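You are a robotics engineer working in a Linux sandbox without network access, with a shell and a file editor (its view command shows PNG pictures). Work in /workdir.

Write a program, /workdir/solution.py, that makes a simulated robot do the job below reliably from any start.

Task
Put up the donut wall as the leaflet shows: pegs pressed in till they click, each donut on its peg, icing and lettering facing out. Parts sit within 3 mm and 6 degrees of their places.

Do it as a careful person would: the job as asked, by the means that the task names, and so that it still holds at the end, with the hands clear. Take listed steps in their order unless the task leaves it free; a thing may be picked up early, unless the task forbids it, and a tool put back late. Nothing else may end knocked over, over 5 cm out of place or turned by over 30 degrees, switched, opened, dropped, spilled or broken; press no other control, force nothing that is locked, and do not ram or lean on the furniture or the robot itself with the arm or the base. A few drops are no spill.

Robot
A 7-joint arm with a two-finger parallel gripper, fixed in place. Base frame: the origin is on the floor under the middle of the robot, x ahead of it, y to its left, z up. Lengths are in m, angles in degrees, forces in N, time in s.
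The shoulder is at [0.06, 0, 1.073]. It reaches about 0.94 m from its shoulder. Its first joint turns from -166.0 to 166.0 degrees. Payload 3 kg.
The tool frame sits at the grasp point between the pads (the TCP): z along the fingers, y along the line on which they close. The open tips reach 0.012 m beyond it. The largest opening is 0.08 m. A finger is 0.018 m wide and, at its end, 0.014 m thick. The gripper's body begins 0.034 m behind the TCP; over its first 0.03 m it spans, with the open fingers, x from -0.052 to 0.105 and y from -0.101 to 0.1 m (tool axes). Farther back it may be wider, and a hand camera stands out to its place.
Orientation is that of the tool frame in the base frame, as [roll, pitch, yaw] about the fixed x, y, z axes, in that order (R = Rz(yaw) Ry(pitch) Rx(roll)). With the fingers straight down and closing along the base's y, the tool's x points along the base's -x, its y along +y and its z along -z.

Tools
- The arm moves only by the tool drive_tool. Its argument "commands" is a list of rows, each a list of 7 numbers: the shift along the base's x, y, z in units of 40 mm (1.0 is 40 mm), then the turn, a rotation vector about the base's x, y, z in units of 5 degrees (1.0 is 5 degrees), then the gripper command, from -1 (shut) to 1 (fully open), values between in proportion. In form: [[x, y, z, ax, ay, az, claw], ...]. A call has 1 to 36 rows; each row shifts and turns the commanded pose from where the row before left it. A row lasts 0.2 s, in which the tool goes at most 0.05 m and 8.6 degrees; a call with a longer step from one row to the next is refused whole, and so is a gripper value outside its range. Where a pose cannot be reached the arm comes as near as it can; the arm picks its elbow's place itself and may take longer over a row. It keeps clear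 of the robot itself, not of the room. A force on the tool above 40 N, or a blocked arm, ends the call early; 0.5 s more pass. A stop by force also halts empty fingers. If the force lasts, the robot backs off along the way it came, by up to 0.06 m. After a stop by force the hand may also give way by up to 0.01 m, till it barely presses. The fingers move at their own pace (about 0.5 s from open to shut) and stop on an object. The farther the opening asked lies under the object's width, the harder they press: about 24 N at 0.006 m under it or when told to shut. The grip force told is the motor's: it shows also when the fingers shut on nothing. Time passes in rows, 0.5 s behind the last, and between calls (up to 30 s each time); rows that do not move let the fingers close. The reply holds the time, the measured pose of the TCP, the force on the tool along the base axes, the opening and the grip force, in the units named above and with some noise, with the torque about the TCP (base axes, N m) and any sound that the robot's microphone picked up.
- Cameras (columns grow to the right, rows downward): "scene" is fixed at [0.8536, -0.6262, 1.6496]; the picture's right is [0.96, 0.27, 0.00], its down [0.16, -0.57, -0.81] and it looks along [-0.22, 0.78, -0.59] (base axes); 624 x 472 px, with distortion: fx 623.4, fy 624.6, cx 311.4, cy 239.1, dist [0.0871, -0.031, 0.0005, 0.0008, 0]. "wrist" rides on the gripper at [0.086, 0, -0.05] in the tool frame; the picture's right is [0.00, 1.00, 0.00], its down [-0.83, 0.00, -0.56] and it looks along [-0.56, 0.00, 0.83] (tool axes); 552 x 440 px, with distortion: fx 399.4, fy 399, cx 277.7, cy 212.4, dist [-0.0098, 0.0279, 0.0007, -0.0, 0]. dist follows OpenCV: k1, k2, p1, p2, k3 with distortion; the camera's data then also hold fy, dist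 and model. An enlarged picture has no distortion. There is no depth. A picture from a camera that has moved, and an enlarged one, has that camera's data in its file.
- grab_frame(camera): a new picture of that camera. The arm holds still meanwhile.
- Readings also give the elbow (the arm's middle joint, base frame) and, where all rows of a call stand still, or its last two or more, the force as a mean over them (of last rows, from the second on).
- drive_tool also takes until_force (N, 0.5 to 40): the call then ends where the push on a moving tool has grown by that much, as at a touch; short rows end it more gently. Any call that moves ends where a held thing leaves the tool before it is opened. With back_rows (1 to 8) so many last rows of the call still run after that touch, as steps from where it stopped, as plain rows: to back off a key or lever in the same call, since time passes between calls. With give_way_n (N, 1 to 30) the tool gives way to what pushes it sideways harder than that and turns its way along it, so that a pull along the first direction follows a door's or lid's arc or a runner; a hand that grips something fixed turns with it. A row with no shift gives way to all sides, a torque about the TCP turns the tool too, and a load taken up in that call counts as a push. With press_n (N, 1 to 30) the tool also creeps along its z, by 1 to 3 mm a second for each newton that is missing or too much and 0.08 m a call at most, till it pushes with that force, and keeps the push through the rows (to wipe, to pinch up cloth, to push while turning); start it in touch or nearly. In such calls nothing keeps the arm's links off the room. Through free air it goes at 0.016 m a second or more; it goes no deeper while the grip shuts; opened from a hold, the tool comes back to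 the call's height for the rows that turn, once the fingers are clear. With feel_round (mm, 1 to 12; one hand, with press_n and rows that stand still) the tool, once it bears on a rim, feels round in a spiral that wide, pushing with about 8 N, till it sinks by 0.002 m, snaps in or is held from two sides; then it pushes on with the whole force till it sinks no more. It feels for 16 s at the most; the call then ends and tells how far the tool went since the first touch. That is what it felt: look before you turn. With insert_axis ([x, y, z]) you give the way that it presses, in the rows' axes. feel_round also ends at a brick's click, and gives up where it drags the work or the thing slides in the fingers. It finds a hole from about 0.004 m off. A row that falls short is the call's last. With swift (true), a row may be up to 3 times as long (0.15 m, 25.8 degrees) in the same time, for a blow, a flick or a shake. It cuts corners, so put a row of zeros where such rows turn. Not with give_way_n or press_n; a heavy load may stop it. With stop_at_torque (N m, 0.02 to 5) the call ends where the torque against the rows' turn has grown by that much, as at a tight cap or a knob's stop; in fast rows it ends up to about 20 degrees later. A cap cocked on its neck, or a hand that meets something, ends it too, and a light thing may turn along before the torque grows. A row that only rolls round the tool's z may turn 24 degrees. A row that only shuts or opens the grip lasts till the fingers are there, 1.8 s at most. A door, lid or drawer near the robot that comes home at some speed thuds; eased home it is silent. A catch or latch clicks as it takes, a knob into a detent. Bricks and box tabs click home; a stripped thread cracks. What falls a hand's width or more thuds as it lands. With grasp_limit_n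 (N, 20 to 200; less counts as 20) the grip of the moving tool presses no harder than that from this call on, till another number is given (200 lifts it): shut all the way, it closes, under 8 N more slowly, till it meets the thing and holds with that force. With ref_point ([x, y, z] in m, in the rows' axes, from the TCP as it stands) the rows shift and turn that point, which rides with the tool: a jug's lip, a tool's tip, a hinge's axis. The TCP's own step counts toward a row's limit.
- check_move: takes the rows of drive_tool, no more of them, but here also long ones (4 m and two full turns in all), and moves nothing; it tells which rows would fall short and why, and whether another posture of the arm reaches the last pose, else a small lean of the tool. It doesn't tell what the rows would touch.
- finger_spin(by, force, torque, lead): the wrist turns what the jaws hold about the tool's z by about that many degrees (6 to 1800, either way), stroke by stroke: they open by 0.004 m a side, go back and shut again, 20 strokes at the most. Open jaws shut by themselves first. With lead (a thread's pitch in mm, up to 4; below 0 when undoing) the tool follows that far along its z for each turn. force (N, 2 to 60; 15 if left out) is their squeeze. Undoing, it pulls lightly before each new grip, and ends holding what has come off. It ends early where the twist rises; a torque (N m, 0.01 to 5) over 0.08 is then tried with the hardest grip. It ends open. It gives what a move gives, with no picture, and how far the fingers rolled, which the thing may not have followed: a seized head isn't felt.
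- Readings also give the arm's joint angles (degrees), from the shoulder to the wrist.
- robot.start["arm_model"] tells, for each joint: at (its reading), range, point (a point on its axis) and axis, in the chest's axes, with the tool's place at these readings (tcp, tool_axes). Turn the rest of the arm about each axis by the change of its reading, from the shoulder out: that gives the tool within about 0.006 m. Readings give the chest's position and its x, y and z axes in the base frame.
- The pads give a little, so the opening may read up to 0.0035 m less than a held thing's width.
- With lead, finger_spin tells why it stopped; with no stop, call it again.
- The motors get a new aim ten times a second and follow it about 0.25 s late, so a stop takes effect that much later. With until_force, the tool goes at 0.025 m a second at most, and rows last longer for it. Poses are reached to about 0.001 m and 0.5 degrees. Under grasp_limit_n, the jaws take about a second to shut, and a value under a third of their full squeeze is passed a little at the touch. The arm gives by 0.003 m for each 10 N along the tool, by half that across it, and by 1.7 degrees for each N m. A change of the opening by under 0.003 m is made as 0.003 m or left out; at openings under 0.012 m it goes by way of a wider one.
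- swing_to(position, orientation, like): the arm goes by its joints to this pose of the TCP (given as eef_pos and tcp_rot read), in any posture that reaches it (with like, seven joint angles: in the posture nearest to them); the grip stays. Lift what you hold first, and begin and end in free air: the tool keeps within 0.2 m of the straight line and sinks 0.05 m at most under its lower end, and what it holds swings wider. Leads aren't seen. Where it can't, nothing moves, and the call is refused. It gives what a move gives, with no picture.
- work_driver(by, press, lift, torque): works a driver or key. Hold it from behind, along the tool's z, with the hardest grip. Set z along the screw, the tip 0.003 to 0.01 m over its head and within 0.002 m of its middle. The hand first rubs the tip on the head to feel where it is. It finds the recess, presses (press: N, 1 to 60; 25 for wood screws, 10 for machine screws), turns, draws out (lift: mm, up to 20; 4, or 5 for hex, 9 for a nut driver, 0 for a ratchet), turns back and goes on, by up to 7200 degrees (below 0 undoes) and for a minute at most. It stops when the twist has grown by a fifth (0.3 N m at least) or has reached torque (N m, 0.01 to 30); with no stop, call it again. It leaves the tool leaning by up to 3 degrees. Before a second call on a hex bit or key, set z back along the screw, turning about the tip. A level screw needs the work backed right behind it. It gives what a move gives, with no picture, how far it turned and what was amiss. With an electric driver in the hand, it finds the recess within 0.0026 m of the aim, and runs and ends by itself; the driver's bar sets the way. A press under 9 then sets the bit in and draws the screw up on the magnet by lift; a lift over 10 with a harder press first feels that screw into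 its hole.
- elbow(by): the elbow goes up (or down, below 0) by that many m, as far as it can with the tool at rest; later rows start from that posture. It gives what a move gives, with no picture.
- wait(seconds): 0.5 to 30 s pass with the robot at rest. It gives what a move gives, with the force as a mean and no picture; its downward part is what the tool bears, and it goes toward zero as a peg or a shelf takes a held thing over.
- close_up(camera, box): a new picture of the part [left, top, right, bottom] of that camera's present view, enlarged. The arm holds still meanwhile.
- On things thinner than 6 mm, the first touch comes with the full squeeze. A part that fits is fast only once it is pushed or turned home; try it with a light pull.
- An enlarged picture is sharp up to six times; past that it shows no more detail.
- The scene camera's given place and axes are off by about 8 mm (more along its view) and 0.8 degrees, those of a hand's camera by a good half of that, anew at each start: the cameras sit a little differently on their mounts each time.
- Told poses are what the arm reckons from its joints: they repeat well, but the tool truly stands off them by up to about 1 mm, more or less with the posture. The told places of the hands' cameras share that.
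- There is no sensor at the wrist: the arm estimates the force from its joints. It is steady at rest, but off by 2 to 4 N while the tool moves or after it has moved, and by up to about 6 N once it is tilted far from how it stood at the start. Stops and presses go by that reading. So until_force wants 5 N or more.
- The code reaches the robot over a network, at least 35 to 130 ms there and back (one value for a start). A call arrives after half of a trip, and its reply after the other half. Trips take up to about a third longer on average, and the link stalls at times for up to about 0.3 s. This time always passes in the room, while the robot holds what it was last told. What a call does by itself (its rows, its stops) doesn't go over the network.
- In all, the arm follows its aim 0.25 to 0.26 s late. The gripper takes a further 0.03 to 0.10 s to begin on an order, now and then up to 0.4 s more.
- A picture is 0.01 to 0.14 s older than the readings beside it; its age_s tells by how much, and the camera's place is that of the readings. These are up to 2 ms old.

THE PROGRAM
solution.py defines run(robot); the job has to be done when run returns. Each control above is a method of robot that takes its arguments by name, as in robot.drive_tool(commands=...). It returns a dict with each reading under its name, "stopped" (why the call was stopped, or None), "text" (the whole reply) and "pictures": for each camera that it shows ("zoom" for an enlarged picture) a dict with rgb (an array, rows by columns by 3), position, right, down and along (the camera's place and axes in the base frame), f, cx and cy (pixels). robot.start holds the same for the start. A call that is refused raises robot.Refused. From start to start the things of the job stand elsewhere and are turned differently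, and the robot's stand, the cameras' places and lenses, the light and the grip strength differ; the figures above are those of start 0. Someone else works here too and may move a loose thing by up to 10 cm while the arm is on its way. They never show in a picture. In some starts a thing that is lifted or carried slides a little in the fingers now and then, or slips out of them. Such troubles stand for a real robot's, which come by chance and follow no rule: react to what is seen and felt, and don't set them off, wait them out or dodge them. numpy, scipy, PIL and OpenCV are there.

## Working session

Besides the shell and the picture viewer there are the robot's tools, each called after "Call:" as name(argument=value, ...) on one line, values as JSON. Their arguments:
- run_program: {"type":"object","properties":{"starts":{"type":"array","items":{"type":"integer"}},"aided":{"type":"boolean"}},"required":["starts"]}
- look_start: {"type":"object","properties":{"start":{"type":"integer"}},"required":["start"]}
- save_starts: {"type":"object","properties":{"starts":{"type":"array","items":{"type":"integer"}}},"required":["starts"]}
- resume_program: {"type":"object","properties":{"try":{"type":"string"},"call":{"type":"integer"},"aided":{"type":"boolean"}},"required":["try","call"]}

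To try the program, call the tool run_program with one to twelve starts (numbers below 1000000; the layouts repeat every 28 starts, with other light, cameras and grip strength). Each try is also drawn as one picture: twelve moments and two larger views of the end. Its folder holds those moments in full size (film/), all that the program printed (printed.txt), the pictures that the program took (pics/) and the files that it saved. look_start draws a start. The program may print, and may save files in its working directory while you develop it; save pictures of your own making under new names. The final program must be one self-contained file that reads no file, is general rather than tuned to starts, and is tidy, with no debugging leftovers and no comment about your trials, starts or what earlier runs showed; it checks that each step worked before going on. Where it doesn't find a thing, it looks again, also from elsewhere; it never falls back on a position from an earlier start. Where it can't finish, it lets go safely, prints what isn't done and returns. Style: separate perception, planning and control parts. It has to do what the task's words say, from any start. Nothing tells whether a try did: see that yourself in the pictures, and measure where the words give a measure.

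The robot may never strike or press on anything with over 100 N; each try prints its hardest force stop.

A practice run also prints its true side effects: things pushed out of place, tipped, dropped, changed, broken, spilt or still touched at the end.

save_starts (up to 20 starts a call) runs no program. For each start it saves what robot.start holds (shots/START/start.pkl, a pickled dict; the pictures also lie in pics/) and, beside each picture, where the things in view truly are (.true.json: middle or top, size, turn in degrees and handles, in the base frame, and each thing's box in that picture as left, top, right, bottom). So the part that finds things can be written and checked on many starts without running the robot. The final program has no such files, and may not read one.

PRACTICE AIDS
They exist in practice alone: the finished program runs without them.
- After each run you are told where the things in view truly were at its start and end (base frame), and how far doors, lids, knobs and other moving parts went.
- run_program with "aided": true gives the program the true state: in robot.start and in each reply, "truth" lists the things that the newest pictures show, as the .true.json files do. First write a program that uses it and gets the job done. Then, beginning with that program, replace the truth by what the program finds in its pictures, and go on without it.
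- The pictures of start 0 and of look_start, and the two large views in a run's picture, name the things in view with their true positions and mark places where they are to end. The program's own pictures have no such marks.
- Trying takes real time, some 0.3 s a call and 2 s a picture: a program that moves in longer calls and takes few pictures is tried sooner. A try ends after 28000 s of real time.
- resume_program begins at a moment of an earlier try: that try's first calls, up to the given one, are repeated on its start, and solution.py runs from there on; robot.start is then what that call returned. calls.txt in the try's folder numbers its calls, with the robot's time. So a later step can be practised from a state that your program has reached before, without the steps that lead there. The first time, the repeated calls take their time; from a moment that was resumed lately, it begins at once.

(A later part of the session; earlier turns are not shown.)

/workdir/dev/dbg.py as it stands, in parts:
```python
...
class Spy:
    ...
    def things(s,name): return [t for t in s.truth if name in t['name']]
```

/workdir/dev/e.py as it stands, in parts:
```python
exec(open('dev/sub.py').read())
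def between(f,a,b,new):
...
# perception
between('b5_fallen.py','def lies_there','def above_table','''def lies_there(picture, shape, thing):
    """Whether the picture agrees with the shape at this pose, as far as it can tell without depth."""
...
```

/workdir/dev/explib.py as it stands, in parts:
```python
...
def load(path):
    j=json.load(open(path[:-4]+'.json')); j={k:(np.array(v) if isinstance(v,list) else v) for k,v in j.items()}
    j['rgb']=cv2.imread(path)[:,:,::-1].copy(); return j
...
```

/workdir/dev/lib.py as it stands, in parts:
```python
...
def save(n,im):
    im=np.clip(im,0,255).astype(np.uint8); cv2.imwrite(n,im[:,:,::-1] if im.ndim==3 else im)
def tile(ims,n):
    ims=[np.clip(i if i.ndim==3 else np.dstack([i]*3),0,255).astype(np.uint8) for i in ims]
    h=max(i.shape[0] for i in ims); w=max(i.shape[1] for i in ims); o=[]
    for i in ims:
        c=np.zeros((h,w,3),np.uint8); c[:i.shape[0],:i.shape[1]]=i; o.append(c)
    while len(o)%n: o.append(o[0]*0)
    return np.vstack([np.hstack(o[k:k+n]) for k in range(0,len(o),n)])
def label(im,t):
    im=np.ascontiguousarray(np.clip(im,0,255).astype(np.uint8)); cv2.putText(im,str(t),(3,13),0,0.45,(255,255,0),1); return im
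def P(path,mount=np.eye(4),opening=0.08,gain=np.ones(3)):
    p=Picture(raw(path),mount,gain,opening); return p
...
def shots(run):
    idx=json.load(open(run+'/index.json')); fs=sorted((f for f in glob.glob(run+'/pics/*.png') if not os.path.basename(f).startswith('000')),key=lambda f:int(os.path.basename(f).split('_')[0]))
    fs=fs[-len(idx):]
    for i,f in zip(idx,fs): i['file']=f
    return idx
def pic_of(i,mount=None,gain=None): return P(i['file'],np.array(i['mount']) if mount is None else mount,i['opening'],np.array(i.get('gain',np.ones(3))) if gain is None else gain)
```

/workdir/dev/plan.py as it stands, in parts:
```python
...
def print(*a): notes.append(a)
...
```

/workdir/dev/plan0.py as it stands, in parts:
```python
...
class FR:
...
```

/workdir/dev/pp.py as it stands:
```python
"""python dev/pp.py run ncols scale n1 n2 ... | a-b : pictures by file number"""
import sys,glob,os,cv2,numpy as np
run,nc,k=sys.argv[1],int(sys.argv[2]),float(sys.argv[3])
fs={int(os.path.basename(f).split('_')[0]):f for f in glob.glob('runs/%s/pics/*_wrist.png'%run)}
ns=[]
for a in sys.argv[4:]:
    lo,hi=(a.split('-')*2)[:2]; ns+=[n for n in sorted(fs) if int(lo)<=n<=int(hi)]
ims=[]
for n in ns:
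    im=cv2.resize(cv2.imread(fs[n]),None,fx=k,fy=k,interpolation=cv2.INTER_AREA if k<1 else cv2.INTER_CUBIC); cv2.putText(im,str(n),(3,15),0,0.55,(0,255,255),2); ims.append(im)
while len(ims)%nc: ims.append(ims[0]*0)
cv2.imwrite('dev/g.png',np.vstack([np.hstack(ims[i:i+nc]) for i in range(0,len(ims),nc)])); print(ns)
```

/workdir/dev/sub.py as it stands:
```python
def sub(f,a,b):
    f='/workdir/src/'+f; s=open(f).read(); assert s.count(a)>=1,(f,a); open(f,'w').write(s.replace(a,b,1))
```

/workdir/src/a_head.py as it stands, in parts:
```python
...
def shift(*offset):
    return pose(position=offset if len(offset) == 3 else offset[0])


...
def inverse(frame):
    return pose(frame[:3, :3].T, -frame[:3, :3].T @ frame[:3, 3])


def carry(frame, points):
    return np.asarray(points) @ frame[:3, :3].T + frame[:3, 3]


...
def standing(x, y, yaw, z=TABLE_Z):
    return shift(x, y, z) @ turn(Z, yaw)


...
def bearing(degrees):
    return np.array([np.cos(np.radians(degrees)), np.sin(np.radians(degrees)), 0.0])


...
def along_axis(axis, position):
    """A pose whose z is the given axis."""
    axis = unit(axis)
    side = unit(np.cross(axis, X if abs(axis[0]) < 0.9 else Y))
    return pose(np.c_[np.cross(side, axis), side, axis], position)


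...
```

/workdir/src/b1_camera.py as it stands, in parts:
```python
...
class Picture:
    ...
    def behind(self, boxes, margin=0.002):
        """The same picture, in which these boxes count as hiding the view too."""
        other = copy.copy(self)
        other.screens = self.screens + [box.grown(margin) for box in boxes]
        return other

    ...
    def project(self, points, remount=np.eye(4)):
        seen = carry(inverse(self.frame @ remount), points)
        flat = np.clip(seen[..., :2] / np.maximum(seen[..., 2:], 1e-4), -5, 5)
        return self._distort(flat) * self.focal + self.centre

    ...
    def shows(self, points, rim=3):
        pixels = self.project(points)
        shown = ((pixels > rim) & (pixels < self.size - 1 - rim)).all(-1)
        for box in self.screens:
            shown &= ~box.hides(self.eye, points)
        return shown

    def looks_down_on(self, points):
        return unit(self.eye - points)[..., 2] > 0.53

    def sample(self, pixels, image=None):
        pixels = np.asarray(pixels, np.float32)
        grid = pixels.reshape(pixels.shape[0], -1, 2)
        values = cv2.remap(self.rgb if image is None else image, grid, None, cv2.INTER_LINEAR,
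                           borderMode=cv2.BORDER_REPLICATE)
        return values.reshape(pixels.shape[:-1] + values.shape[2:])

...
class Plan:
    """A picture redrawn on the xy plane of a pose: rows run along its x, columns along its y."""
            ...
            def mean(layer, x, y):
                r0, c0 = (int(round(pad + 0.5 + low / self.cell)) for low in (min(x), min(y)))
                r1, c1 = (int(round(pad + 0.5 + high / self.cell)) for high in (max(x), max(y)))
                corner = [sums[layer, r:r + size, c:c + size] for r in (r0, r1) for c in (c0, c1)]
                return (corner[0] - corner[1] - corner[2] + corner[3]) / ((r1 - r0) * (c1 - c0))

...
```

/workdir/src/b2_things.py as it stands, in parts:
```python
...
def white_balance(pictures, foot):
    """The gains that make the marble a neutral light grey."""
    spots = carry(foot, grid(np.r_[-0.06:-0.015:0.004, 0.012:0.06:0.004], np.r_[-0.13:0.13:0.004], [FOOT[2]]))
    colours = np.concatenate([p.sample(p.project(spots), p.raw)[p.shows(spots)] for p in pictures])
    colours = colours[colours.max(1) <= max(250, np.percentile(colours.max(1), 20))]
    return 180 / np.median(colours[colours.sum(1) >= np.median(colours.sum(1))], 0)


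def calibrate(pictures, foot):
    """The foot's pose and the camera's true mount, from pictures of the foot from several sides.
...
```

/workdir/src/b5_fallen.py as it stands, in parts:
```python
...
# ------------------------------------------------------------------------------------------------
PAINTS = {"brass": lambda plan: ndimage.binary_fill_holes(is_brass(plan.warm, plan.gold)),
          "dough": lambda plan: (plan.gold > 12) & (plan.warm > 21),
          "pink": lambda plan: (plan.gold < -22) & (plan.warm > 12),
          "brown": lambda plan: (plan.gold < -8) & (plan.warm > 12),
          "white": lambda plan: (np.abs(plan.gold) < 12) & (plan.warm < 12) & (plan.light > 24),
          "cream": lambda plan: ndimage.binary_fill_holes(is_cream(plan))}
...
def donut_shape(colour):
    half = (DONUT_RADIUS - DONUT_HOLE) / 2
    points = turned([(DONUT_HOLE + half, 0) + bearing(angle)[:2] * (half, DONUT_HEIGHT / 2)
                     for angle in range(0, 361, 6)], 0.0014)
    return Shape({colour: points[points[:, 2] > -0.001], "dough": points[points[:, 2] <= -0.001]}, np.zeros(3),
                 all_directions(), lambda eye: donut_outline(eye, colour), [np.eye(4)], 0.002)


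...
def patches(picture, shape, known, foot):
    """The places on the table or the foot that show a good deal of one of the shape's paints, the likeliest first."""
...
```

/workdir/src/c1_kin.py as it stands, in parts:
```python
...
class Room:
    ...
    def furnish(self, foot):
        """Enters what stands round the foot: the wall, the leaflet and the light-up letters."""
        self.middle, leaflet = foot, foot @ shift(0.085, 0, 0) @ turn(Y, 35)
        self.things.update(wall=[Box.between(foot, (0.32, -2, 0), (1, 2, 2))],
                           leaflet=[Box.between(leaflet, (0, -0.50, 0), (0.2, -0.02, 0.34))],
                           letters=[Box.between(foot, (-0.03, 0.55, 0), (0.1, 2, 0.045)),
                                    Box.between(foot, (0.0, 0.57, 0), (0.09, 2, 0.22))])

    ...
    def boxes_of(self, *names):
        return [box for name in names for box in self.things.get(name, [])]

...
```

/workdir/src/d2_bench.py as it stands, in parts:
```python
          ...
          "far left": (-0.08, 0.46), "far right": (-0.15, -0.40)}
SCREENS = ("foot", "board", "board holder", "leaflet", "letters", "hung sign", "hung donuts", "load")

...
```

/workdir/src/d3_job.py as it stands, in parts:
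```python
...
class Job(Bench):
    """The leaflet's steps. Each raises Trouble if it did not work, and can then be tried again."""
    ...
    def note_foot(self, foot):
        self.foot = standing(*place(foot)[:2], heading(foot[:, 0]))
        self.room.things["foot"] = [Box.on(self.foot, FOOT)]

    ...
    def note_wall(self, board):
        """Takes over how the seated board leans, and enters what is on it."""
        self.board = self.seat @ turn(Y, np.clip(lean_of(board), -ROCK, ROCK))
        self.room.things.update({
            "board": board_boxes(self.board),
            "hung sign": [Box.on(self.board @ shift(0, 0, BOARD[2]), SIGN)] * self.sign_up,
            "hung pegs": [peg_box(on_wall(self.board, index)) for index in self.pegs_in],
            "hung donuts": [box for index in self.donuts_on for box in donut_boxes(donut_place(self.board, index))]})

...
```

```bash
cd /workdir && cat src/b3_small.py
```

```text
# ------------------------------------------------------------------------------------------------
# Perception: the pegs
# ------------------------------------------------------------------------------------------------
PEG_SEATS = grid([-PEG_PITCH / 2, PEG_PITCH / 2], [-PEG_PITCH, 0, PEG_PITCH], [PEG_HOLDER[2]])
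BRASS = unit(GOLD + 0.5 * WARM)


def is_brass(warm, gold):
    return (gold > 42) & (warm > 14)


def peg_outline(eye):
    """The silhouette of a peg's body."""
    angles = np.arctan2(eye[1], eye[0]) + np.linspace(0, 2 * np.pi, 24, endpoint=False)
    out = np.c_[np.cos(angles), np.sin(angles), 0 * angles]
    inner = (out @ eye > PEG_RADIUS) == (eye[2] > PEG_BODY / 2)
    rim = np.where(inner[:, None], PEG_RADIUS * out, 0.0053 * out + (PEG_BODY - 0.0015) * Z)
    parts = [curve(rim, np.cross(Z, out), -out + np.outer(2 * inner - 1, Z), BRASS)]
    graze = np.arccos(min(1, PEG_RADIUS / np.linalg.norm(eye[:2])))
    if graze > 1:
        for side in (bearing(np.degrees(angles[0] + graze)), bearing(np.degrees(angles[0] - graze))):
            parts.append(edge(PEG_RADIUS * side + (PEG_BODY - 0.003) * Z, PEG_RADIUS * side, -side, BRASS, 0.003))
    return np.concatenate(parts)


def shows_peg(picture, peg):
    """Whether there is brass along the peg's axis; None if that is hidden."""
    _, warm, gold = picture.tones_at(carry(peg, grid([-0.002, 0.002], [-0.002, 0.002], np.linspace(0.012, 0.038, 9))))
    return bool(np.mean(is_brass(warm, gold)) > 0.5) if len(warm) > 12 else None


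def find_peg_holder(picture):
    """The block of pale wood in which pegs stand, or None."""
    centre = ground(picture, TABLE_Z + PEG_HOLDER[2])
    cell = 0.002 if picture.scale(place(centre)) > 1200 else 0.003
    plan = Plan(picture, centre, 150 * cell, cell)
    wood = (plan.gold > 5) & (plan.warm > 7) & (plan.light > 12) | plan.glare

    def score(mean):
        inside = np.min([mean(0, (0, i * 0.038), (0, j * 0.064)) for i in (-1, 1) for j in (-1, 1)], 0)
        flanks = [mean(0, (side * 0.046, side * 0.06), (-0.06, 0.06)) for side in (-1, 1)]
        flanks += [mean(0, (-0.036, 0.036), (side * 0.072, side * 0.086)) for side in (-1, 1)]
        return inside - np.mean(flanks, 0) + 4 * np.minimum(mean(1, (-0.045, 0.045), (-0.07, 0.07)), 0.05)

    strength, frame = plan.search([wood, is_brass(plan.warm, plan.gold)], score, 4.0)
    if strength < 0.55:
        return None
    frame, support, _ = fit([picture], lambda eye: box_outline(PEG_HOLDER, eye, GOLD),
                            standing(*place(frame)[:2], heading(frame[:, 0])), FLAT)
    return frame if support > 0.5 else None


def fit_peg(picture, guess, offset, tilt):
    """The peg that is at most about so far off and so tilted from the guess, or None."""
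    peg, support, _ = fit([picture], peg_outline, guess, [offset, offset, 0, tilt, tilt, 0], 0.006, swell=1.0)
    return peg if support > 0.55 and shows_peg(picture, peg) else None


# ------------------------------------------------------------------------------------------------
# Perception: the donuts
# ------------------------------------------------------------------------------------------------
RIM_TINTS = {"pink": unit(WARM - 0.4 * GOLD + 0.4 * LIGHT), "brown": unit(WARM - 0.5 * GOLD),
             "white": unit(LIGHT + 0.3 * GOLD), "dough": unit(0.5 * WARM + 0.6 * GOLD + LIGHT)}


def donut_outline(eye, colour):
    """The outer silhouette of a donut, and that of its hole."""
    angles = np.linspace(0, 2 * np.pi, 48, endpoint=False)
    out = np.c_[np.cos(angles), np.sin(angles), 0 * angles]
    ring = (DONUT_RADIUS + DONUT_HOLE) / 2
    tube = np.array([1, 1, 0]) * (DONUT_RADIUS - DONUT_HOLE) / 2 + Z * DONUT_HEIGHT / 2
    sight = unit(eye - ring * out)
    normal = unit(out * np.abs(sight[:, 2:]) - Z * np.sign(sight[:, 2:]) * (sight * out).sum(1, keepdims=True))
    parts = []
    for side in (1, -1):
        points = ring * out + side * tube * unit(tube * normal)
        tangents = np.roll(points, -1, 0) - np.roll(points, 1, 0)
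        tint = np.where(points[:, 2:] < -0.002, RIM_TINTS["dough"], RIM_TINTS[colour])
        samples = curve(points, tangents, -side * normal, tint)
        if side > 0:
            parts.append(samples)
        elif abs(unit(eye)[2]) > 0.68:
            parts.append(samples[(np.abs(out @ unit(eye)) > 0.85 * (1 - unit(eye)[2] ** 2))][::2])
    return np.concatenate(parts)


def face_of(picture, donut):
    """The colour of the donut's face that is turned to the camera, or None if it is no donut's."""
    side = np.sign(carry(inverse(donut), picture.eye)[2])
    spots = [radius * bearing(angle) + side * 0.008 * Z for radius in (0.014, 0.018, 0.022)
             for angle in range(0, 360, 6)]
    samples = picture.tones_at(carry(donut, spots))
    if len(samples[0]) < 40:
        return None
    light, warm, gold = np.median(samples, 1)
    if warm < 12:
        return "white" if abs(gold) < 12 and light > 28 else None
    if gold > 14:
        return "dough"
    if gold < -30 or gold < -20 and light > 60:
        return "pink"
    return "brown" if gold < -8 else None


def fit_donut(pictures, guess, colour, reach=0.004):
    """The donut's pose near the guess, and the share of its outline that was found."""
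    return fit(pictures, lambda eye: donut_outline(eye, colour), guess, [0.006, 0.006, 0.003, 8, 8, 0], reach)[:2]


def best_donut(pictures, guess, colour):
    """As fit_donut; if that fits badly, other tilts and distances are tried."""
    best, away = fit_donut(pictures, guess, colour, 0.006), bearing(heading(place(guess) - pictures[0].eye))
    for tilt, further in itertools.product(either_way(18), either_way(0.011)):
        if best[1] < 0.75 and (tilt or further):
            start = along_axis(turn(np.cross(Z, away), tilt)[:3, 2], place(guess) + further * away)
            best = max(best, fit_donut(pictures, start, colour, 0.006), key=lambda found: found[1])
    return best


def rings_in(picture, height):
    """The places where rings of a donut's size seem to lie on a surface at this height."""
    cell = 0.002
    plan = Plan(picture, ground(picture, height + 0.018), 0.45, cell)

    def ring(image, radius):
        steps = [np.round(radius * bearing(angle)[:2] / cell).astype(int) for angle in range(0, 360, 30)]
        return np.array([np.roll(image, -step, (0, 1)) for step in steps])

    def roundness(layer):
        layer = cv2.GaussianBlur(layer, (0, 0), 1.6)
        body = ring(layer, 0.019)
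        return np.sort(np.minimum(body, np.median(body, 0)) - ring(layer, 0.035), 0)[1:7].mean(0)

    light = 30 * np.log(plan.light + 6)
    hollow = np.median(ring(light, 0.018), 0) - cv2.GaussianBlur(light, (0, 0), 1.5)
    pale = np.maximum(roundness(light), roundness(0.5 * light - plan.warm))
    score = np.maximum(roundness((np.abs(plan.gold + 2) + np.maximum(plan.warm - 18, 0)).clip(6, 36)),
                       np.minimum(pale, 2 * hollow))
    score *= ring(plan.shown, 0.022).all(0) * picture.looks_down_on(plan.points)
    peaks = np.argwhere((score > 4) & (score == ndimage.maximum_filter(score, 21)))
    return [shift(picture.at_height(picture.project(plan.points[row, column]), height + 0.0145))
            for row, column in sorted(peaks.tolist(), key=lambda peak: -score[tuple(peak)])[:12]]


def find_donuts(picture, guesses=()):
    """The donuts that lie flat or nearly so, each as the colour of its upper face and its pose."""
    fits, found = [], []
    for guess in [guess for guess in guesses if picture.looks_down_on(place(guess))] + rings_in(picture, TABLE_Z):
        face = face_of(picture, guess)
        if face:
            fits.append((face, *best_donut([picture], guess, face)))
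    for face, donut, support in sorted(fits, key=lambda item: -item[2]):
        if (support > (0.62 if face == "white" else 0.45) and face_of(picture, donut) == face
                and all(apart(donut, other)[0] > 0.03 for _, other in found)):
            found.append((face, donut))
    return found


def clearance_in(picture):
    """A function that tells how far points lie from anything in the picture but the table's bare wood."""
    plan = Plan(picture, ground(picture, TABLE_Z), 0.5, 0.004)
    not_wood = (np.abs(plan.warm - 17) > 9) | (np.abs(plan.gold + 2) > 9)
    clutter = ndimage.binary_opening(not_wood, np.ones((2, 2))) | ~plan.shown
    distance = plan.cell * ndimage.distance_transform_edt(~clutter)

    def clearance(points):
        cells = np.round(carry(inverse(plan.frame), points)[..., :2] / plan.cell).astype(int) + plan.middle
        return distance[tuple(cells.clip(0, 2 * plan.middle).T)]

    return clearance


def slate_share(picture, points):
    """The share of these points under which the picture shows the slate."""
    _, warm, _ = picture.tones_at(points * (1, 1, 0) + (TABLE_Z + 0.007) * Z)
    return np.sum(warm < 8) / max(len(warm), 1)
```

```bash
cd /workdir && cat > dev/crops.py <<'EOF'
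"""python dev/crops.py run x y z from to [step]: crops round a point in all wrist pics"""
exec(open('/workdir/dev/lib.py').read())
run=sys.argv[1]; pt=np.array([float(v) for v in sys.argv[2:5]]); a,b=int(sys.argv[5]),int(sys.argv[6]); step=int(sys.argv[7]) if len(sys.argv)>7 else 1
fs={int(os.path.basename(f).split('_')[0]):f for f in glob.glob('runs/%s/pics/*_wrist.png'%run)}
ims=[];ns=[]
for n in sorted(fs):
    if not a<=n<=b: continue
    p=P(fs[n])
    if not p.shows(pt[None])[0]: continue
    u=p.project(pt[None])[0]; d=np.linalg.norm(p.eye-pt); r=int(0.06*400/d)
    im=cv2.copyMakeBorder(p.rgb.clip(0,255).astype(np.uint8),r,r,r,r,0)[int(u[1]):int(u[1])+2*r,int(u[0]):int(u[0])+2*r]
    ims.append(label(cv2.resize(im,(110,110),interpolation=cv2.INTER_AREA),'%d %.2f'%(n,d))); ns.append(n)
ims=ims[::step][:96]
save('dev/g.png',tile(ims,12)); print(len(ns),max(fs))
EOF
python dev/crops.py 031_start106 0.741 -0.165 0.764 900 2600 4
```

```text
119 2596
```

View /workdir/dev/g.png

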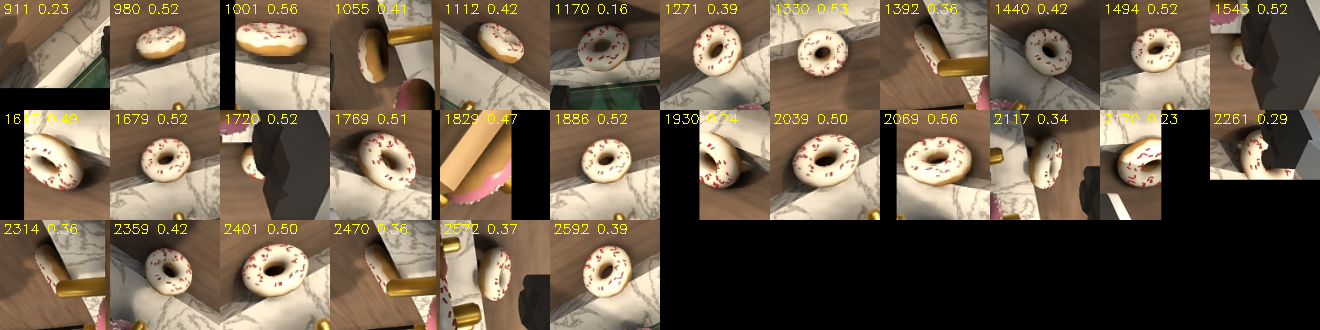

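```bash
cd /workdir && cat src/b1_camera.py | sed -n 1,200p; grep -n "^def \|^class " src/b1_camera.py src/b2_things.py
```

```text
# ------------------------------------------------------------------------------------------------
# Perception: pictures and the fitting of outlines
# ------------------------------------------------------------------------------------------------
CAMERA = pose(np.c_[[0, 1, 0], [-0.8270, 0, -0.5622], [-0.5622, 0, 0.8270]], [0.086, 0, -0.05])
LIGHT, WARM, GOLD = np.eye(3)
HUES = np.float32([[100, -100, 0], [-100, 200, -100]])


def tones(rgb):
    """Brightness, and two hues that shadows leave alone: red over green, and yellow beyond that."""
    return 0.5 * rgb.mean(-1), *np.moveaxis(np.log(rgb + 6) @ HUES.T, -1, 0)


class Box:
    """A box of the given size round the origin of a pose."""

    def __init__(self, frame, size):
        self.frame, self.half = frame, np.asarray(size, float) / 2

    @classmethod
    def between(cls, frame, low, high):
        low, high = np.minimum(low, high), np.maximum(low, high)
        return cls(frame @ shift((low + high) / 2), high - low)

    @classmethod
    def on(cls, frame, size):
        """The box that stands on the origin of the pose."""
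        return cls(frame @ shift(0, 0, size[2] / 2), size)

    def moved(self, frame):
        return Box(frame @ self.frame, 2 * self.half)

    def grown(self, margin):
        return Box(self.frame, 2 * (self.half + margin))

    def filled(self, spacing):
        """Points throughout the box."""
        return carry(self.frame, grid(*[np.linspace(-half, half, 2 + int(2 * half / spacing)) for half in self.half]))

    def holds(self, point, margin=0.0):
        return bool((np.abs(carry(inverse(self.frame), point)) < self.half + margin).all())

    def hides(self, eye, points):
        start = carry(inverse(self.frame), eye)
        way = carry(inverse(self.frame), points) - start
        way = np.where(np.abs(way) < 1e-9, 1e-9, way)
        first, second = (-self.half - start) / way, (self.half - start) / way
        enter, leave = np.minimum(first, second).max(-1), np.maximum(first, second).min(-1)
        return (enter < leave) & (enter < 1) & (leave > 0)


def finger_boxes(opening):
    """The two fingers in the tool frame."""
    steps = [(0.0105, 0.0145, -0.010, 0.012), (0.0105, 0.021, -0.022, -0.010), (0.012, 0.027, -0.036, -0.022)]
    return [Box.between(np.eye(4), (-x, side * opening / 2, back), (x, side * (opening / 2 + y), front))
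            for side in (-1, 1) for x, y, back, front in steps]


def board_boxes(board):
    return [Box.on(board, BOARD), Box.on(board @ shift(0, 0, BOARD[2]), TAB)]


def peg_box(peg):
    return Box.between(peg, (-PEG_RADIUS, -PEG_RADIUS, -PEG_TENON), (PEG_RADIUS, PEG_RADIUS, PEG_BODY))


def donut_boxes(donut):
    """Three boxes that together are about the donut's size."""
    return [Box(donut @ turn(Z, angle), (2 * DONUT_RADIUS, 1.15 * DONUT_RADIUS, DONUT_HEIGHT))
            for angle in (0, 60, 120)]


class Picture:
    """A picture of the hand's camera.

    `mount` is how the camera truly sits off its told place, and `gain` undoes its colour cast.
    """

    def __init__(self, shot, mount, gain, opening):
        self.raw = np.asarray(shot["rgb"], np.float32)
        self.rgb = self.raw * np.float32(gain)
        self.size = np.array(self.raw.shape[1::-1])
        u, _, v = np.linalg.svd(np.c_[shot["right"], shot["down"], shot["along"]])
        self.told = pose(u @ v, shot["position"])
        self.tool = self.told @ inverse(CAMERA)
        self.mount, self.opening = mount, opening
        self.focal = np.array([shot["f"], shot.get("fy", shot["f"])])
        self.centre = np.array([shot["cx"], shot["cy"]])
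        self.lens = np.asarray(shot.get("dist", np.zeros(5)), float)
        self.screens = [box.moved(self.tool).grown(0.0015) for box in finger_boxes(opening)]

    @property
    def frame(self):
        return self.told @ self.mount

    @property
    def eye(self):
        return place(self.frame)

    def behind(self, boxes, margin=0.002):
        """The same picture, in which these boxes count as hiding the view too."""
        other = copy.copy(self)
        other.screens = self.screens + [box.grown(margin) for box in boxes]
        return other

    def _distort(self, flat):
        k1, k2, p1, p2, k3 = self.lens
        x, y = flat[..., 0], flat[..., 1]
        r2 = np.minimum(x * x + y * y, 2.0)
        gain = 1 + r2 * (k1 + r2 * (k2 + r2 * k3))
        return np.stack([x * gain + 2 * p1 * x * y + p2 * (r2 + 2 * x * x),
                         y * gain + 2 * p2 * x * y + p1 * (r2 + 2 * y * y)], -1)

    def project(self, points, remount=np.eye(4)):
        seen = carry(inverse(self.frame @ remount), points)
        flat = np.clip(seen[..., :2] / np.maximum(seen[..., 2:], 1e-4), -5, 5)
        return self._distort(flat) * self.focal + self.centre

    def rays(self, pixels):
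        flat = target = (np.asarray(pixels, float) - self.centre) / self.focal
        for _ in range(4):
            flat = flat + target - self._distort(flat)
        return unit(np.concatenate([flat, np.ones_like(flat[..., :1])], -1)) @ self.frame[:3, :3].T

    def at_height(self, pixels, z):
        rays = self.rays(pixels)
        return self.eye + rays * (z - self.eye[2]) / np.minimum(rays[..., 2:], -1e-3)

    def shows(self, points, rim=3):
        pixels = self.project(points)
        shown = ((pixels > rim) & (pixels < self.size - 1 - rim)).all(-1)
        for box in self.screens:
            shown &= ~box.hides(self.eye, points)
        return shown

    def looks_down_on(self, points):
        return unit(self.eye - points)[..., 2] > 0.53

    def sample(self, pixels, image=None):
        pixels = np.asarray(pixels, np.float32)
        grid = pixels.reshape(pixels.shape[0], -1, 2)
        values = cv2.remap(self.rgb if image is None else image, grid, None, cv2.INTER_LINEAR,
                           borderMode=cv2.BORDER_REPLICATE)
        return values.reshape(pixels.shape[:-1] + values.shape[2:])

    def tones_at(self, points):
        """Brightness and the two hues at those of the points that the picture shows."""
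        points = np.reshape(points, (-1, 3))
        return tones(self.sample(self.project(points), cv2.GaussianBlur(self.rgb, (0, 0), 0.7))[self.shows(points)])

    def scale(self, point):
        """Pixels to the metre at this point."""
        return self.focal[0] / max(carry(inverse(self.frame), point)[2], 0.02)


class Plan:
    """A picture redrawn on the xy plane of a pose: rows run along its x, columns along its y."""

    def __init__(self, picture, frame, radius, cell):
        self.frame, self.cell, self.middle = frame, cell, int(radius / cell)
        ticks = np.arange(-self.middle, self.middle + 1) * cell
        points = carry(frame, np.stack(np.meshgrid(ticks, ticks, [0.0], indexing="ij"), -1)[:, :, 0])
        pixels, blur = picture.project(points), max(0.4 * cell * picture.scale(place(frame)), 0.6)
        self.light, self.warm, self.gold = tones(picture.sample(pixels, cv2.GaussianBlur(picture.rgb, (0, 0), blur)))
        self.glare = picture.sample(pixels, picture.raw).max(-1) > 250
        self.points, self.shown = points, picture.shows(points)

    def search(self, layers, score, step):
        """The best score and pose of a pattern that repeats after half a turn.

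        `score` gets a function mean(layer, x, y) over the ranges x and y of the pattern; the last
        layer is the share that the picture shows.
        """
        stack = np.dstack([layer * self.shown for layer in layers] + [self.shown]).astype(np.float32)
        size, pad, best = stack.shape[0], int(0.2 / self.cell), (-np.inf, None)
        for angle in np.arange(0, 180, step):
            spin = cv2.getRotationMatrix2D((self.middle, self.middle), -angle, 1)
            sums = cv2.integral(np.pad(cv2.warpAffine(stack, spin, (size, size)), ((pad, pad), (pad, pad), (0, 0))),
                                sdepth=cv2.CV_32F).transpose(2, 0, 1).copy()

            def mean(layer, x, y):
                r0, c0 = (int(round(pad + 0.5 + low / self.cell)) for low in (min(x), min(y)))
                r1, c1 = (int(round(pad + 0.5 + high / self.cell)) for high in (max(x), max(y)))
                corner = [sums[layer, r:r + size, c:c + size] for r in (r0, r1) for c in (c0, c1)]
                return (corner[0] - corner[1] - corner[2] + corner[3]) / ((r1 - r0) * (c1 - c0))

            scores = score(mean)
            row, column = np.unravel_index(np.argmax(scores), scores.shape)
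            if scores[row, column] > best[0]:
                offset = shift((row - self.middle) * self.cell, (column - self.middle) * self.cell, 0)
                best = scores[row, column], self.frame @ turn(Z, angle) @ offset
        return best


def edge(start, end, inward, tint=None, spacing=0.006):
    """Sample points of a straight edge. Inward of it lies more of the colour `tint`; None: any change."""
    start, end = np.asarray(start, float), np.asarray(end, float)
    count = max(2, int(np.linalg.norm(end - start) / spacing))
    points = start + np.outer((np.arange(count) + 1) / (count + 1), end - start)
    return curve(points, end - start, inward, tint)
src/b1_camera.py:9:def tones(rgb):
src/b1_camera.py:14:class Box:
src/b1_camera.py:52:def finger_boxes(opening):
src/b1_camera.py:59:def board_boxes(board):
src/b1_camera.py:63:def peg_box(peg):
src/b1_camera.py:67:def donut_boxes(donut):
src/b1_camera.py:73:class Picture:
src/b1_camera.py:156:class Plan:
src/b1_camera.py:195:def edge(start, end, inward, tint=None, spacing=0.006):
src/b1_camera.py:203:def curve(points, tangents, inward, tint=None):
src/b1_camera.py:208:def part_outline(outline, frame, eye):
src/b1_camera.py:216:def polygon(corners, tint=None, spacing=0.006):
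src/b1_camera.py:223:def rectangle(size, z, x=0.0):
src/b1_camera.py:227:def grid(xs, ys, zs):
src/b1_camera.py:231:def box_outline(size, eye, tint, spacing=0.004):
src/b1_camera.py:242:def trace(picture, samples, frame, reach):
src/b1_camera.py:272:def settle(residuals, step, slack, weight, spread, rounds=4):
src/b1_camera.py:286:def fit(pictures, outline, guess, slack, reach=0.008, swell=0.0, mount_slack=np.zeros(6)):
src/b1_camera.py:319:def ground(picture, z):
src/b2_things.py:7:def foot_outline(_eye):
src/b2_things.py:13:def find_foot(picture):
src/b2_things.py:35:def shows_foot(picture, foot):
src/b2_things.py:42:def white_balance(pictures, foot):
src/b2_things.py:50:def calibrate(pictures, foot):
src/b2_things.py:88:def is_green(warm, gold):
src/b2_things.py:92:def is_cream(plan):
src/b2_things.py:96:def board_outline(_eye):
src/b2_things.py:104:def fit_board(picture, guess):
src/b2_things.py:110:def find_board(picture):
src/b2_things.py:131:def sign_outline(eye):
src/b2_things.py:135:def fit_sign(picture, guess, slack=FLAT, reach=0.012):
src/b2_things.py:140:def find_sign(picture):
src/b2_things.py:157:def lettering(picture, sign):
src/b2_things.py:168:def slotted(picture, sign):
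```

```bash
cd /workdir && cat dev/plan0.py | head -40; cat dev/dbg.py | head -90
```

```text
exec(open('/workdir/dev/lib.py').read())
exec(''.join(open(f).read() for f in sorted(glob.glob('/workdir/src/d*.py'))))
class FR:
    start=dict(tcp_rot=[-180,0,-180],eef_pos=[0.2154,0.4126,1.0658],opening=0.08,grip_force=0); start['joint angles']=[69.3,-18,0,138.8,0,59.1,69.4]
def world(run,stage):
    S=shots(run); job=Job(FR); foot=np.array(json.load(open(run+'/state.json'))['foot']); job.note_foot(foot); job.table=job.foot; job.room.furnish(foot)
    T=[i for i in S if i['kind']=='scene'][-1]['truth']+[t for i in S[:12] for t in i['truth']]
    g=lambda n:[t for t in T if n in t['name']][0]
    job.board_up=True; job.sign_up=stage>0; job.pegs_in=set(range(1,6)) if stage==1 else set(range(6)) if stage>1 else set(); job.note_wall(job.seat)
    h=g('board holder'); job.room.things['board holder']=[Box.on(standing(*h['centre'][:2],h['yaw']),BOARD_HOLDER)]
    h=g('peg holder'); job.peg_holder=standing(*h['centre'][:2],h['yaw']); job.note_pegs([]); job.room.expect_unseen(0.022 if stage else 0.06)
    tgt=carry(foot,(-0.15,0,0)); best=min((i for i in S if i['kind']=='wrist' and 'survey' in i['tag']),key=lambda i:np.linalg.norm(place(ground(pic_of(i),TABLE_Z))-tgt))
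    pic=pic_of(best); job.see_table=lambda:pic; job.off=np.linalg.norm(place(ground(pic,TABLE_Z))-tgt)
    return job,pic
class Done(Exception): pass
def done(*a): raise Done(a)
rng=np.random.default_rng(int(sys.argv[2]) if len(sys.argv)>2 else 0); print0=print; notes=[]
import json, io, contextlib
class Spy:
    """wraps the robot: keeps truth and an index of pictures"""
    def __init__(s,robot):
        s._r=robot; s.start=robot.start; s.Refused=robot.Refused; s.n=0; s.index=[]; s.truth=list(robot.start.get('truth',[])); s.tag=''; s.last=robot.start; s.pics=0
    def __getattr__(s,name):
        f=getattr(s._r,name)
        def call(**kw):
            s.n+=1
            step=s.where().split('>begin')[0] if name=='swing_to' and s.arm.load.boxes else ''
            if step in s.drops and s.drops[step][0]>0 and s.rng.random()<s.drops[step][1]:
                s.drops[step][0]-=1; q=s.arm.joints+s.rng.uniform(0.15,1)*(np.radians(kw['like'])-s.arm.joints); T=forward(q)[0]
                s._r.swing_to(position=place(T).tolist(),orientation=Rotation.from_matrix(T[:3,:3]).as_euler('xyz',degrees=True).tolist(),like=np.degrees(q).tolist())
                s._r.drive_tool(commands=[[0,0,0,0,0,0,0.6]]*2); s._r.wait(seconds=1); r=s._r.drive_tool(commands=[[0,0,0,0,0,0,s.arm.width/0.04-1]]*6); s.n+=3
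                r['grip_force']=0.0; s.last=r; s.log('## INJECT %s %s'%(carry(inverse(s.arm.room.middle),place(T)).round(3),r['text'].count('thud'))); return r
            try: r=f(**kw)
            except s.Refused as e: s.log('%d REFUSED %s %s'%(s.n,name,e)); raise
            if 'eef_pos' in r:
                s.last=r
                extra=[l for l in r['text'].splitlines() if l.startswith(('heard','the tool went'))]
                s.log('%d %s %s t %.0f p %s F %s op %.4f g %.1f q %s %s %s'%(s.n,name,{k:v for k,v in kw.items() if k not in('commands','position','orientation','like','insert_axis')} or '',r['time'],r['eef_pos'],r['force'],r['opening'],r['grip_force'],np.round(r['joint angles']).astype(int).tolist(),(r['stopped'] or '')[:70],extra or ''))
            if r.get('pictures'):
                s.truth=r.get('truth',[]); s.pics+=1
                s.index.append(dict(n=s.n,tag=s.where(),kind=list(r['pictures'])[0],opening=s.last['opening'],truth=s.truth,mount=s.arm.mount.tolist(),gain=np.array(s.arm.gain).tolist()))
                json.dump(s.index,open('index.json','w'))
                s.log('%d PIC #%d %s'%(s.n,s.pics-1,s.where()))
                if kw.get('camera')=='scene':
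                    for t in s.truth:
                        if t['centre'][2]<0.815 and ('ring donut' in t['name'] and (t['tilt']>3 or carry(inverse(s.arm.room.middle),t['centre'])[1]>-0.15) or 'donut sign' in t['name'] or 'donut peg' in t['name'] and t['tilt']>5): s.log('## LIES %s %s tilt %s'%(t['name'][:12],carry(inverse(s.arm.room.middle),t['centre']).round(3),t['tilt']))
            return r
        return call
    arm=None; drops={}; rng=np.random.default_rng(1)
    def where(s):
        import traceback
        return '>'.join(f.name+(':%d'%f.lineno)*0 for f in traceback.extract_stack() if f.name not in('call','where','look','run','<module>','<lambda>','attempt','do','<genexpr>','<listcomp>','hang_donuts') and 'solution' in f.filename)
    def log(s,t):
        with open('log.txt','a') as f: f.write(t+'\n')
    def things(s,name): return [t for t in s.truth if name in t['name']]
```

```bash
cd /workdir && cat > dev/off.py <<'EOF'
"""offline: a Job for an unaided run, calibrated from its own pictures"""
exec(open('/workdir/dev/plan0.py').read().split('def world')[0])
def offline(run,foot,cal):
    fs={int(os.path.basename(f).split('_')[0]):f for f in glob.glob('runs/%s/pics/*_wrist.png'%run)}
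    pics=[P(fs[n]) for n in cal]
    g=white_balance(pics,foot); pics=[P(fs[n],gain=g) for n in cal]
    foot,mount,sup=calibrate(pics,foot); g=white_balance([P(fs[n],mount) for n in cal],foot)
    job=Job(FR); job.note_foot(foot); job.table=job.foot; job.room.furnish(job.foot)
    return job,(lambda n:P(fs[n],mount,0.08,g)),sorted(fs)
EOF
python dev/pp.py 031_start106 6 0.38 1-40
```

```text
[3, 6, 9, 11, 13, 16, 18, 22, 26, 29, 31, 35]
```

View /workdir/dev/g.png

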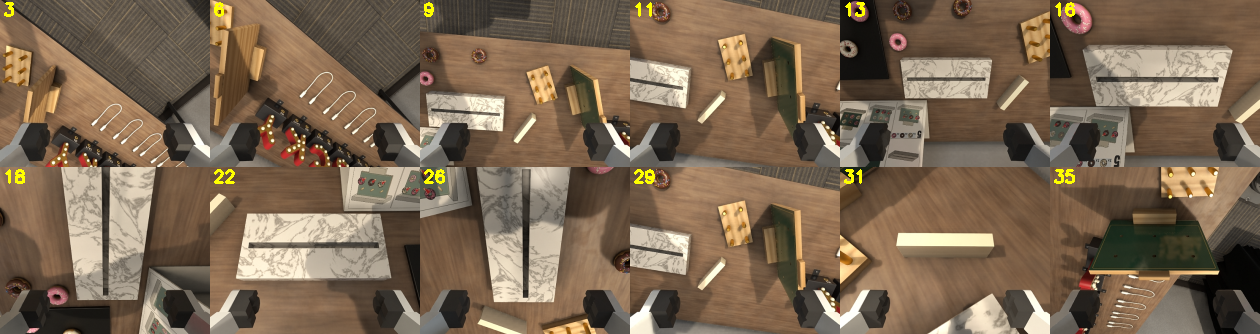

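```bash
cd /workdir && cat > dev/t106.py <<'EOF'
exec(open('/workdir/dev/off.py').read())
job,pic,ns=offline('031_start106',standing(0.828,-0.165,0),[13,16,18,22,26])
print(job.foot[:3,3],job.ahead)
job.board_up=job.sign_up=True; job.pegs_in=set(range(6)); job.donuts_on={0,1,2,4,5}; job.note_wall(job.seat)
pt=np.array([0.741,-0.165,0.764])
ims=[]
for n in (980,1112,1170,1271,1330,1440,1494,1886,2039,2359,2592):
    p=pic(n); pl=Plan(p,along_axis(p.eye-pt,pt),0.08,0.002)
    rgb=p.sample(p.project(pl.points))
    w=cv2.GaussianBlur(pl.warm,(0,0),1.5); g=cv2.GaussianBlur(pl.gold,(0,0),1.5)
    ims.append(np.vstack([cv2.resize(x if x.ndim==3 else np.dstack([x]*3),None,fx=1.4,fy=1.4) for x in (rgb,np.float32(PAINTS['white'](pl))*255,128+8*w,128+8*g)]))
save('dev/g.png',tile(ims,11))
EOF
python dev/t106.py
```

```text
[ 0.8242 -0.1617  0.74  ] 0.5093328392350732
```

View /workdir/dev/g.png

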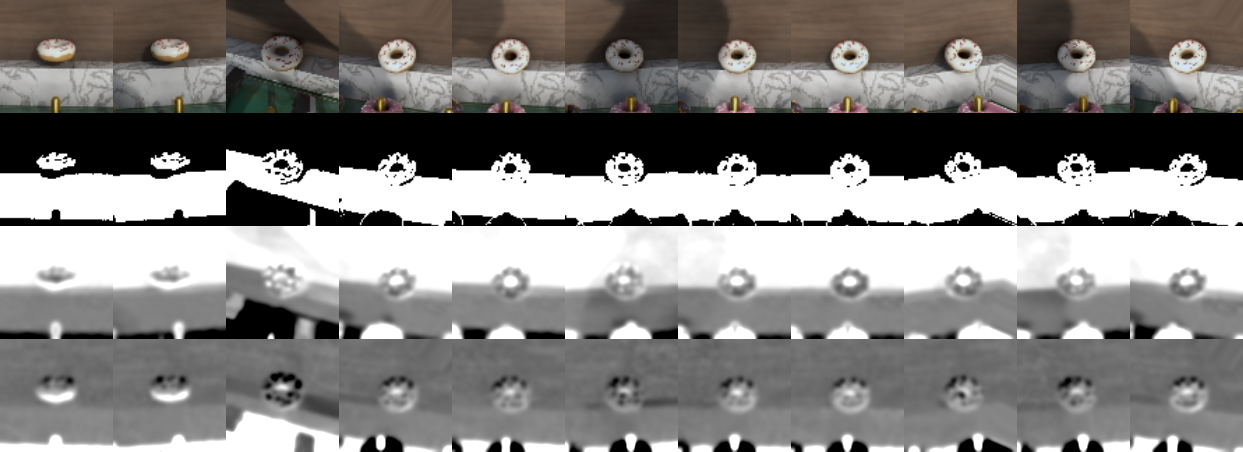

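```bash
cd /workdir && cat > dev/tspr.py <<'EOF'
exec(open('/workdir/dev/lib.py').read())
def variants(pl):
    pale=(np.abs(pl.gold)<12)&(pl.warm<12)&(pl.light>24)
    red=pl.warm-pl.gold
    top=ndimage.white_tophat(cv2.GaussianBlur(red,(0,0),0.6),5)
    out=[]
    for th in (6,9,12,16):
        out.append(ndimage.binary_closing(pale&ndimage.binary_dilation(top>th,iterations=4)))
    return [ndimage.binary_closing(pale)]+out
rows=[]
for run in sorted(glob.glob('runs/02[67]_*')):
    S=shots(run); foot=np.array(json.load(open(run+'/state.json'))['foot']); res={'far':[],'near':[],'mfar':[],'mnear':[]}
    for i in S[8::3]:
        if i['kind']!='wrist' or not any(k in i['tag'] for k in('survey','close_views')): continue
        p=pic_of(i)
        for t in i['truth']:
            if 'white ring' in t['name'] and t['centre'][2]<0.77 and t['tilt']<20:
                c=np.array(t['centre']); d=np.linalg.norm(p.eye-c)
                pts=c+np.array([0.018*bearing(a)+0.009*Z for a in range(0,360,10)])
                if not p.shows(pts).all() or not p.looks_down_on(c): continue
                pl=Plan(p,shift(c+0.009*Z),0.06,0.002); r=np.linalg.norm(pl.points-c-0.009*Z,axis=-1); m=(r>0.013)&(r<0.022)
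                v=[x[m].mean() for x in variants(pl)]
                if v[0]>0.3: res['far' if d>0.35 else 'near'].append(v)
        c=carry(foot,(-0.045,0,0.032)); d=np.linalg.norm(p.eye-c)
        if p.looks_down_on(c) and p.shows(c[None])[0]:
            pl=Plan(p,foot@shift(-0.045,0,0.032),0.16,0.002); l=carry(inverse(foot),pl.points); m=(l[...,0]>-0.068)&(l[...,0]<-0.02)&(np.abs(l[...,1])<0.14)&pl.shown
            v=[x[m].mean() for x in variants(pl)]
            if v[0]>0.5: res['mfar' if d>0.35 else 'mnear'].append(v)
    print(run[-11:],*['%s %d %s'%(k,len(v),np.mean(v,0).round(2) if v else '') for k,v in res.items()])
EOF
python dev/tspr.py
```

```text
026_start23 far 0  near 3 [0.91 0.91 0.91 0.91 0.91] mfar 1 [1.   0.03 0.01 0.   0.  ] mnear 0 Traceback (most recent call last):
  File "/workdir/dev/tspr.py", line 12, in <module>
    S=shots(run); foot=np.array(json.load(open(run+'/state.json'))['foot']); res={'far':[],'near':[],'mfar':[],'mnear':[]}
                                          ~~~~^^^^^^^^^^^^^^^^^^^
FileNotFoundError: [Errno 2] No such file or directory: 'runs/026_start24/state.json'
```

```bash
cd /workdir && sed -i "s#^    S=shots(run); foot#    if not os.path.exists(run+'/state.json'): continue\n    S=shots(run); foot#; s/S\[8::3\]/S[8::2]/" dev/tspr.py && python dev/tspr.py 2>&1 | cut -c1-200
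```

```text
026_start23 far 3 [0.95 0.92 0.92 0.85 0.56] near 5 [0.94 0.94 0.94 0.94 0.91] mfar 4 [0.99 0.01 0.   0.   0.  ] mnear 0 
026_start25 far 1 [0.96 0.96 0.96 0.94 0.9 ] near 2 [0.89 0.89 0.89 0.89 0.89] mfar 5 [1.   0.01 0.   0.   0.  ] mnear 1 [1. 0. 0. 0. 0.]
026_start26 far 7 [0.98 0.98 0.98 0.93 0.68] near 2 [0.88 0.88 0.88 0.88 0.88] mfar 5 [0.97 0.01 0.   0.   0.  ] mnear 1 [1. 0. 0. 0. 0.]
026_start27 far 6 [0.97 0.95 0.89 0.81 0.6 ] near 3 [0.91 0.91 0.91 0.91 0.9 ] mfar 5 [0.98 0.   0.   0.   0.  ] mnear 0 
026_start40 far 2 [0.95 0.95 0.92 0.82 0.68] near 2 [0.76 0.76 0.76 0.76 0.76] mfar 2 [0.98 0.   0.   0.   0.  ] mnear 0 
026_start43 far 2 [0.95 0.95 0.95 0.9  0.66] near 3 [0.85 0.85 0.85 0.85 0.84] mfar 65 [0.91 0.07 0.06 0.05 0.04] mnear 0 
026_start45 far 1 [0.97 0.97 0.97 0.96 0.87] near 2 [0.93 0.93 0.93 0.93 0.93] mfar 2 [0.99 0.   0.   0.   0.  ] mnear 0 
026_start46 far 2 [0.9  0.9  0.89 0.84 0.79] near 3 [0.85 0.85 0.85 0.85 0.85] mfar 6 [0.98 0.   0.   0.   0.  ] mnear 0 
026_start49 far 4 [0.95 0.95 0.94 0.88 0.78] near 2 [0.92 0.92 0.92 0.92 0.92] mfar 3 [0.97 0.   0.   0.   0.  ] mnear 0 
026_start50 far 1 [0.92 0.92 0.92 0.92 0.8 ] near 4 [0.84 0.84 0.84 0.84 0.84] mfar 3 [0.99 0.   0.   0.   0.  ] mnear 0 
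026_start55 far 4 [0.97 0.94 0.82 0.71 0.41] near 4 [0.92 0.92 0.92 0.91 0.89] mfar 4 [0.98 0.   0.   0.   0.  ] mnear 0 
027_start24 far 1 [0.92 0.92 0.92 0.9  0.79] near 2 [0.93 0.93 0.93 0.93 0.93] mfar 2 [0.99 0.   0.   0.   0.  ] mnear 0 
027_start43 far 8 [0.96 0.96 0.95 0.91 0.66] near 4 [0.87 0.87 0.87 0.87 0.87] mfar 7 [0.98 0.   0.   0.   0.  ] mnear 2 [1. 0. 0. 0. 0.]
027_start46 far 2 [0.89 0.89 0.86 0.84 0.75] near 3 [0.84 0.84 0.84 0.84 0.84] mfar 5 [0.97 0.01 0.01 0.   0.  ] mnear 0 
027_start51 far 3 [0.95 0.94 0.89 0.87 0.77] near 5 [0.89 0.89 0.89 0.89 0.86] mfar 4 [0.99 0.01 0.01 0.   0.  ] mnear 1 [1. 0. 0. 0. 0.]
027_start54 far 2 [0.98 0.98 0.97 0.95 0.69] near 2 [0.93 0.93 0.93 0.93 0.93] mfar 2 [0.98 0.24 0.05 0.   0.  ] mnear 0 
027_start56 far 1 [1.   1.   0.94 0.9  0.7 ] near 3 [0.91 0.9  0.9  0.9  0.89] mfar 4 [0.99 0.   0.   0.   0.  ] mnear 0 
027_start57 far 4 [0.92 0.92 0.89 0.8  0.62] near 4 [0.85 0.85 0.85 0.83 0.82] mfar 3 [0.99 0.   0.   0.   0.  ] mnear 1 [1. 0. 0. 0. 0.]
027_start58 far 2 [0.93 0.93 0.91 0.85 0.71] near 2 [0.83 0.82 0.82 0.82 0.81] mfar 2 [0.98 0.   0.   0.   0.  ] mnear 0 
027_start59 far 4 [0.95 0.95 0.95 0.83 0.74] near 3 [0.87 0.87 0.87 0.87 0.85] mfar 3 [0.99 0.   0.   0.   0.  ] mnear 0 
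027_start60 far 3 [0.95 0.95 0.95 0.89 0.81] near 2 [0.82 0.82 0.82 0.82 0.82] mfar 4 [0.97 0.   0.   0.   0.  ] mnear 0 
027_start61 far 2 [0.93 0.93 0.93 0.93 0.82] near 2 [0.91 0.91 0.91 0.91 0.91] mfar 2 [1. 0. 0. 0. 0.] mnear 1 [1. 0. 0. 0. 0.]
027_start62 far 2 [0.99 0.99 0.95 0.86 0.67] near 2 [0.91 0.91 0.91 0.91 0.9 ] mfar 2 [0.98 0.07 0.   0.   0.  ] mnear 0 
```

```bash
cd /workdir && python - <<'EOF'
exec(open('dev/sub.py').read())
sub('b5_fallen.py','''PAINTS = {"brass"''','''def is_white_icing(plan):
    """White like the marble, but near a red sprinkle."""
    specks = ndimage.white_tophat(cv2.GaussianBlur(plan.warm - plan.gold, (0, 0), 0.6), 5) > 8
    return (np.abs(plan.gold) < 12) & (plan.warm < 12) & (plan.light > 24) & ndimage.binary_dilation(specks, None, 4)


PAINTS = {"brass"''')
sub('b5_fallen.py','''"white": lambda plan: (np.abs(plan.gold) < 12) & (plan.warm < 12) & (plan.light > 24),''','''"white": is_white_icing,''')
EOF
cat > dev/t106.py <<'EOF'
exec(open('/workdir/dev/off.py').read())
job,pic,ns=offline('031_start106',standing(0.828,-0.165,0),[13,16,18,22,26])
job.board_up=job.sign_up=True; job.pegs_in=set(range(6)); job.donuts_on={0,1,2,4,5}; job.note_wall(job.seat)
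pt=np.array([0.739,-0.162,0.764]); foot,=job.room.things['foot']; known=job.room.boxes_of('hung pegs','hung donuts')
scr=lambda p:p.behind([b for n in SCREENS for b in job.room.things.get(n,[])],0.003)
close=[]
for n in ns:
    if n<960: continue
    p=scr(pic(n))
    if not p.shows(pt[None],20)[0] or not p.looks_down_on(pt): continue
    d=np.linalg.norm(p.eye-pt)
    if d<0.3: close.append(n); print('close',n,round(d,2),(p.eye-pt).round(2)); continue
    if n>1700: continue
    ps=patches(p,donut_shape('white'),known,foot); e=[np.linalg.norm((s-pt)[:2]) for s in ps]
    print(n,round(d,2),len(ps),np.round(e,3)[:6])
EOF
python dev/t106.py
```

```text
980 0.52 2 [0.009 0.009]
close 991 0.18 [-0.07 -0.04  0.16]
close 996 0.18 [-0.04  0.06  0.16]
close 999 0.24 [-0.13  0.02  0.2 ]
1001 0.56 3 [0.438 0.014 0.012]
1011 0.52 0 []
1027 0.32 2 [0.017 0.03 ]
1055 0.41 1 [0.026]
close 1069 0.25 [-0.06 -0.17  0.18]
1078 0.34 2 [0.196 0.014]
1093 0.5 4 [0.194 0.267 0.015 0.004]
1112 0.42 1 [0.009]
1164 0.53 1 [0.007]
close 1167 0.16 [-0.06 -0.04  0.14]
close 1170 0.16 [-0.13  0.03  0.1 ]
close 1203 0.18 [-0.08 -0.    0.16]
1271 0.4 1 [0.008]
1273 0.4 2 [0.008 0.409]
1275 0.39 1 [0.01]
close 1307 0.18 [-0.06  0.    0.17]
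1330 0.53 1 [0.008]
1362 0.52 1 [0.008]
1369 0.56 2 [0.011 0.439]
1372 0.52 0 []
close 1418 0.25 [-0.06 -0.17  0.18]
1428 0.34 2 [0.021 0.211]
1430 0.52 1 [0.023]
1440 0.42 1 [0.005]
1490 0.52 1 [0.005]
1492 0.51 1 [0.01]
1494 0.52 1 [0.007]
1496 0.51 1 [0.009]
1524 0.52 1 [0.007]
1532 0.56 2 [0.011 0.439]
1543 0.52 0 []
close 1588 0.25 [-0.05 -0.16  0.18]
1597 0.34 2 [0.021 0.209]
1617 0.5 1 [0.009]
1637 0.42 1 [0.009]
1677 0.51 1 [0.011]
1679 0.52 1 [0.005]
1681 0.51 1 [0.009]
1700 0.52 1 [0.007]
close 1757 0.24 [-0.05 -0.16  0.18]
close 1816 0.27 [-0.03  0.2   0.18]
close 1821 0.23 [-0.04  0.13  0.19]
close 1930 0.25 [-0.06 -0.17  0.18]
close 2109 0.25 [-0.06 -0.17  0.18]
close 2165 0.27 [-0.03  0.2   0.18]
close 2170 0.23 [-0.04  0.13  0.19]
close 2339 0.25 [-0.06 -0.17  0.18]
close 2512 0.24 [-0.06 -0.15  0.18]
```

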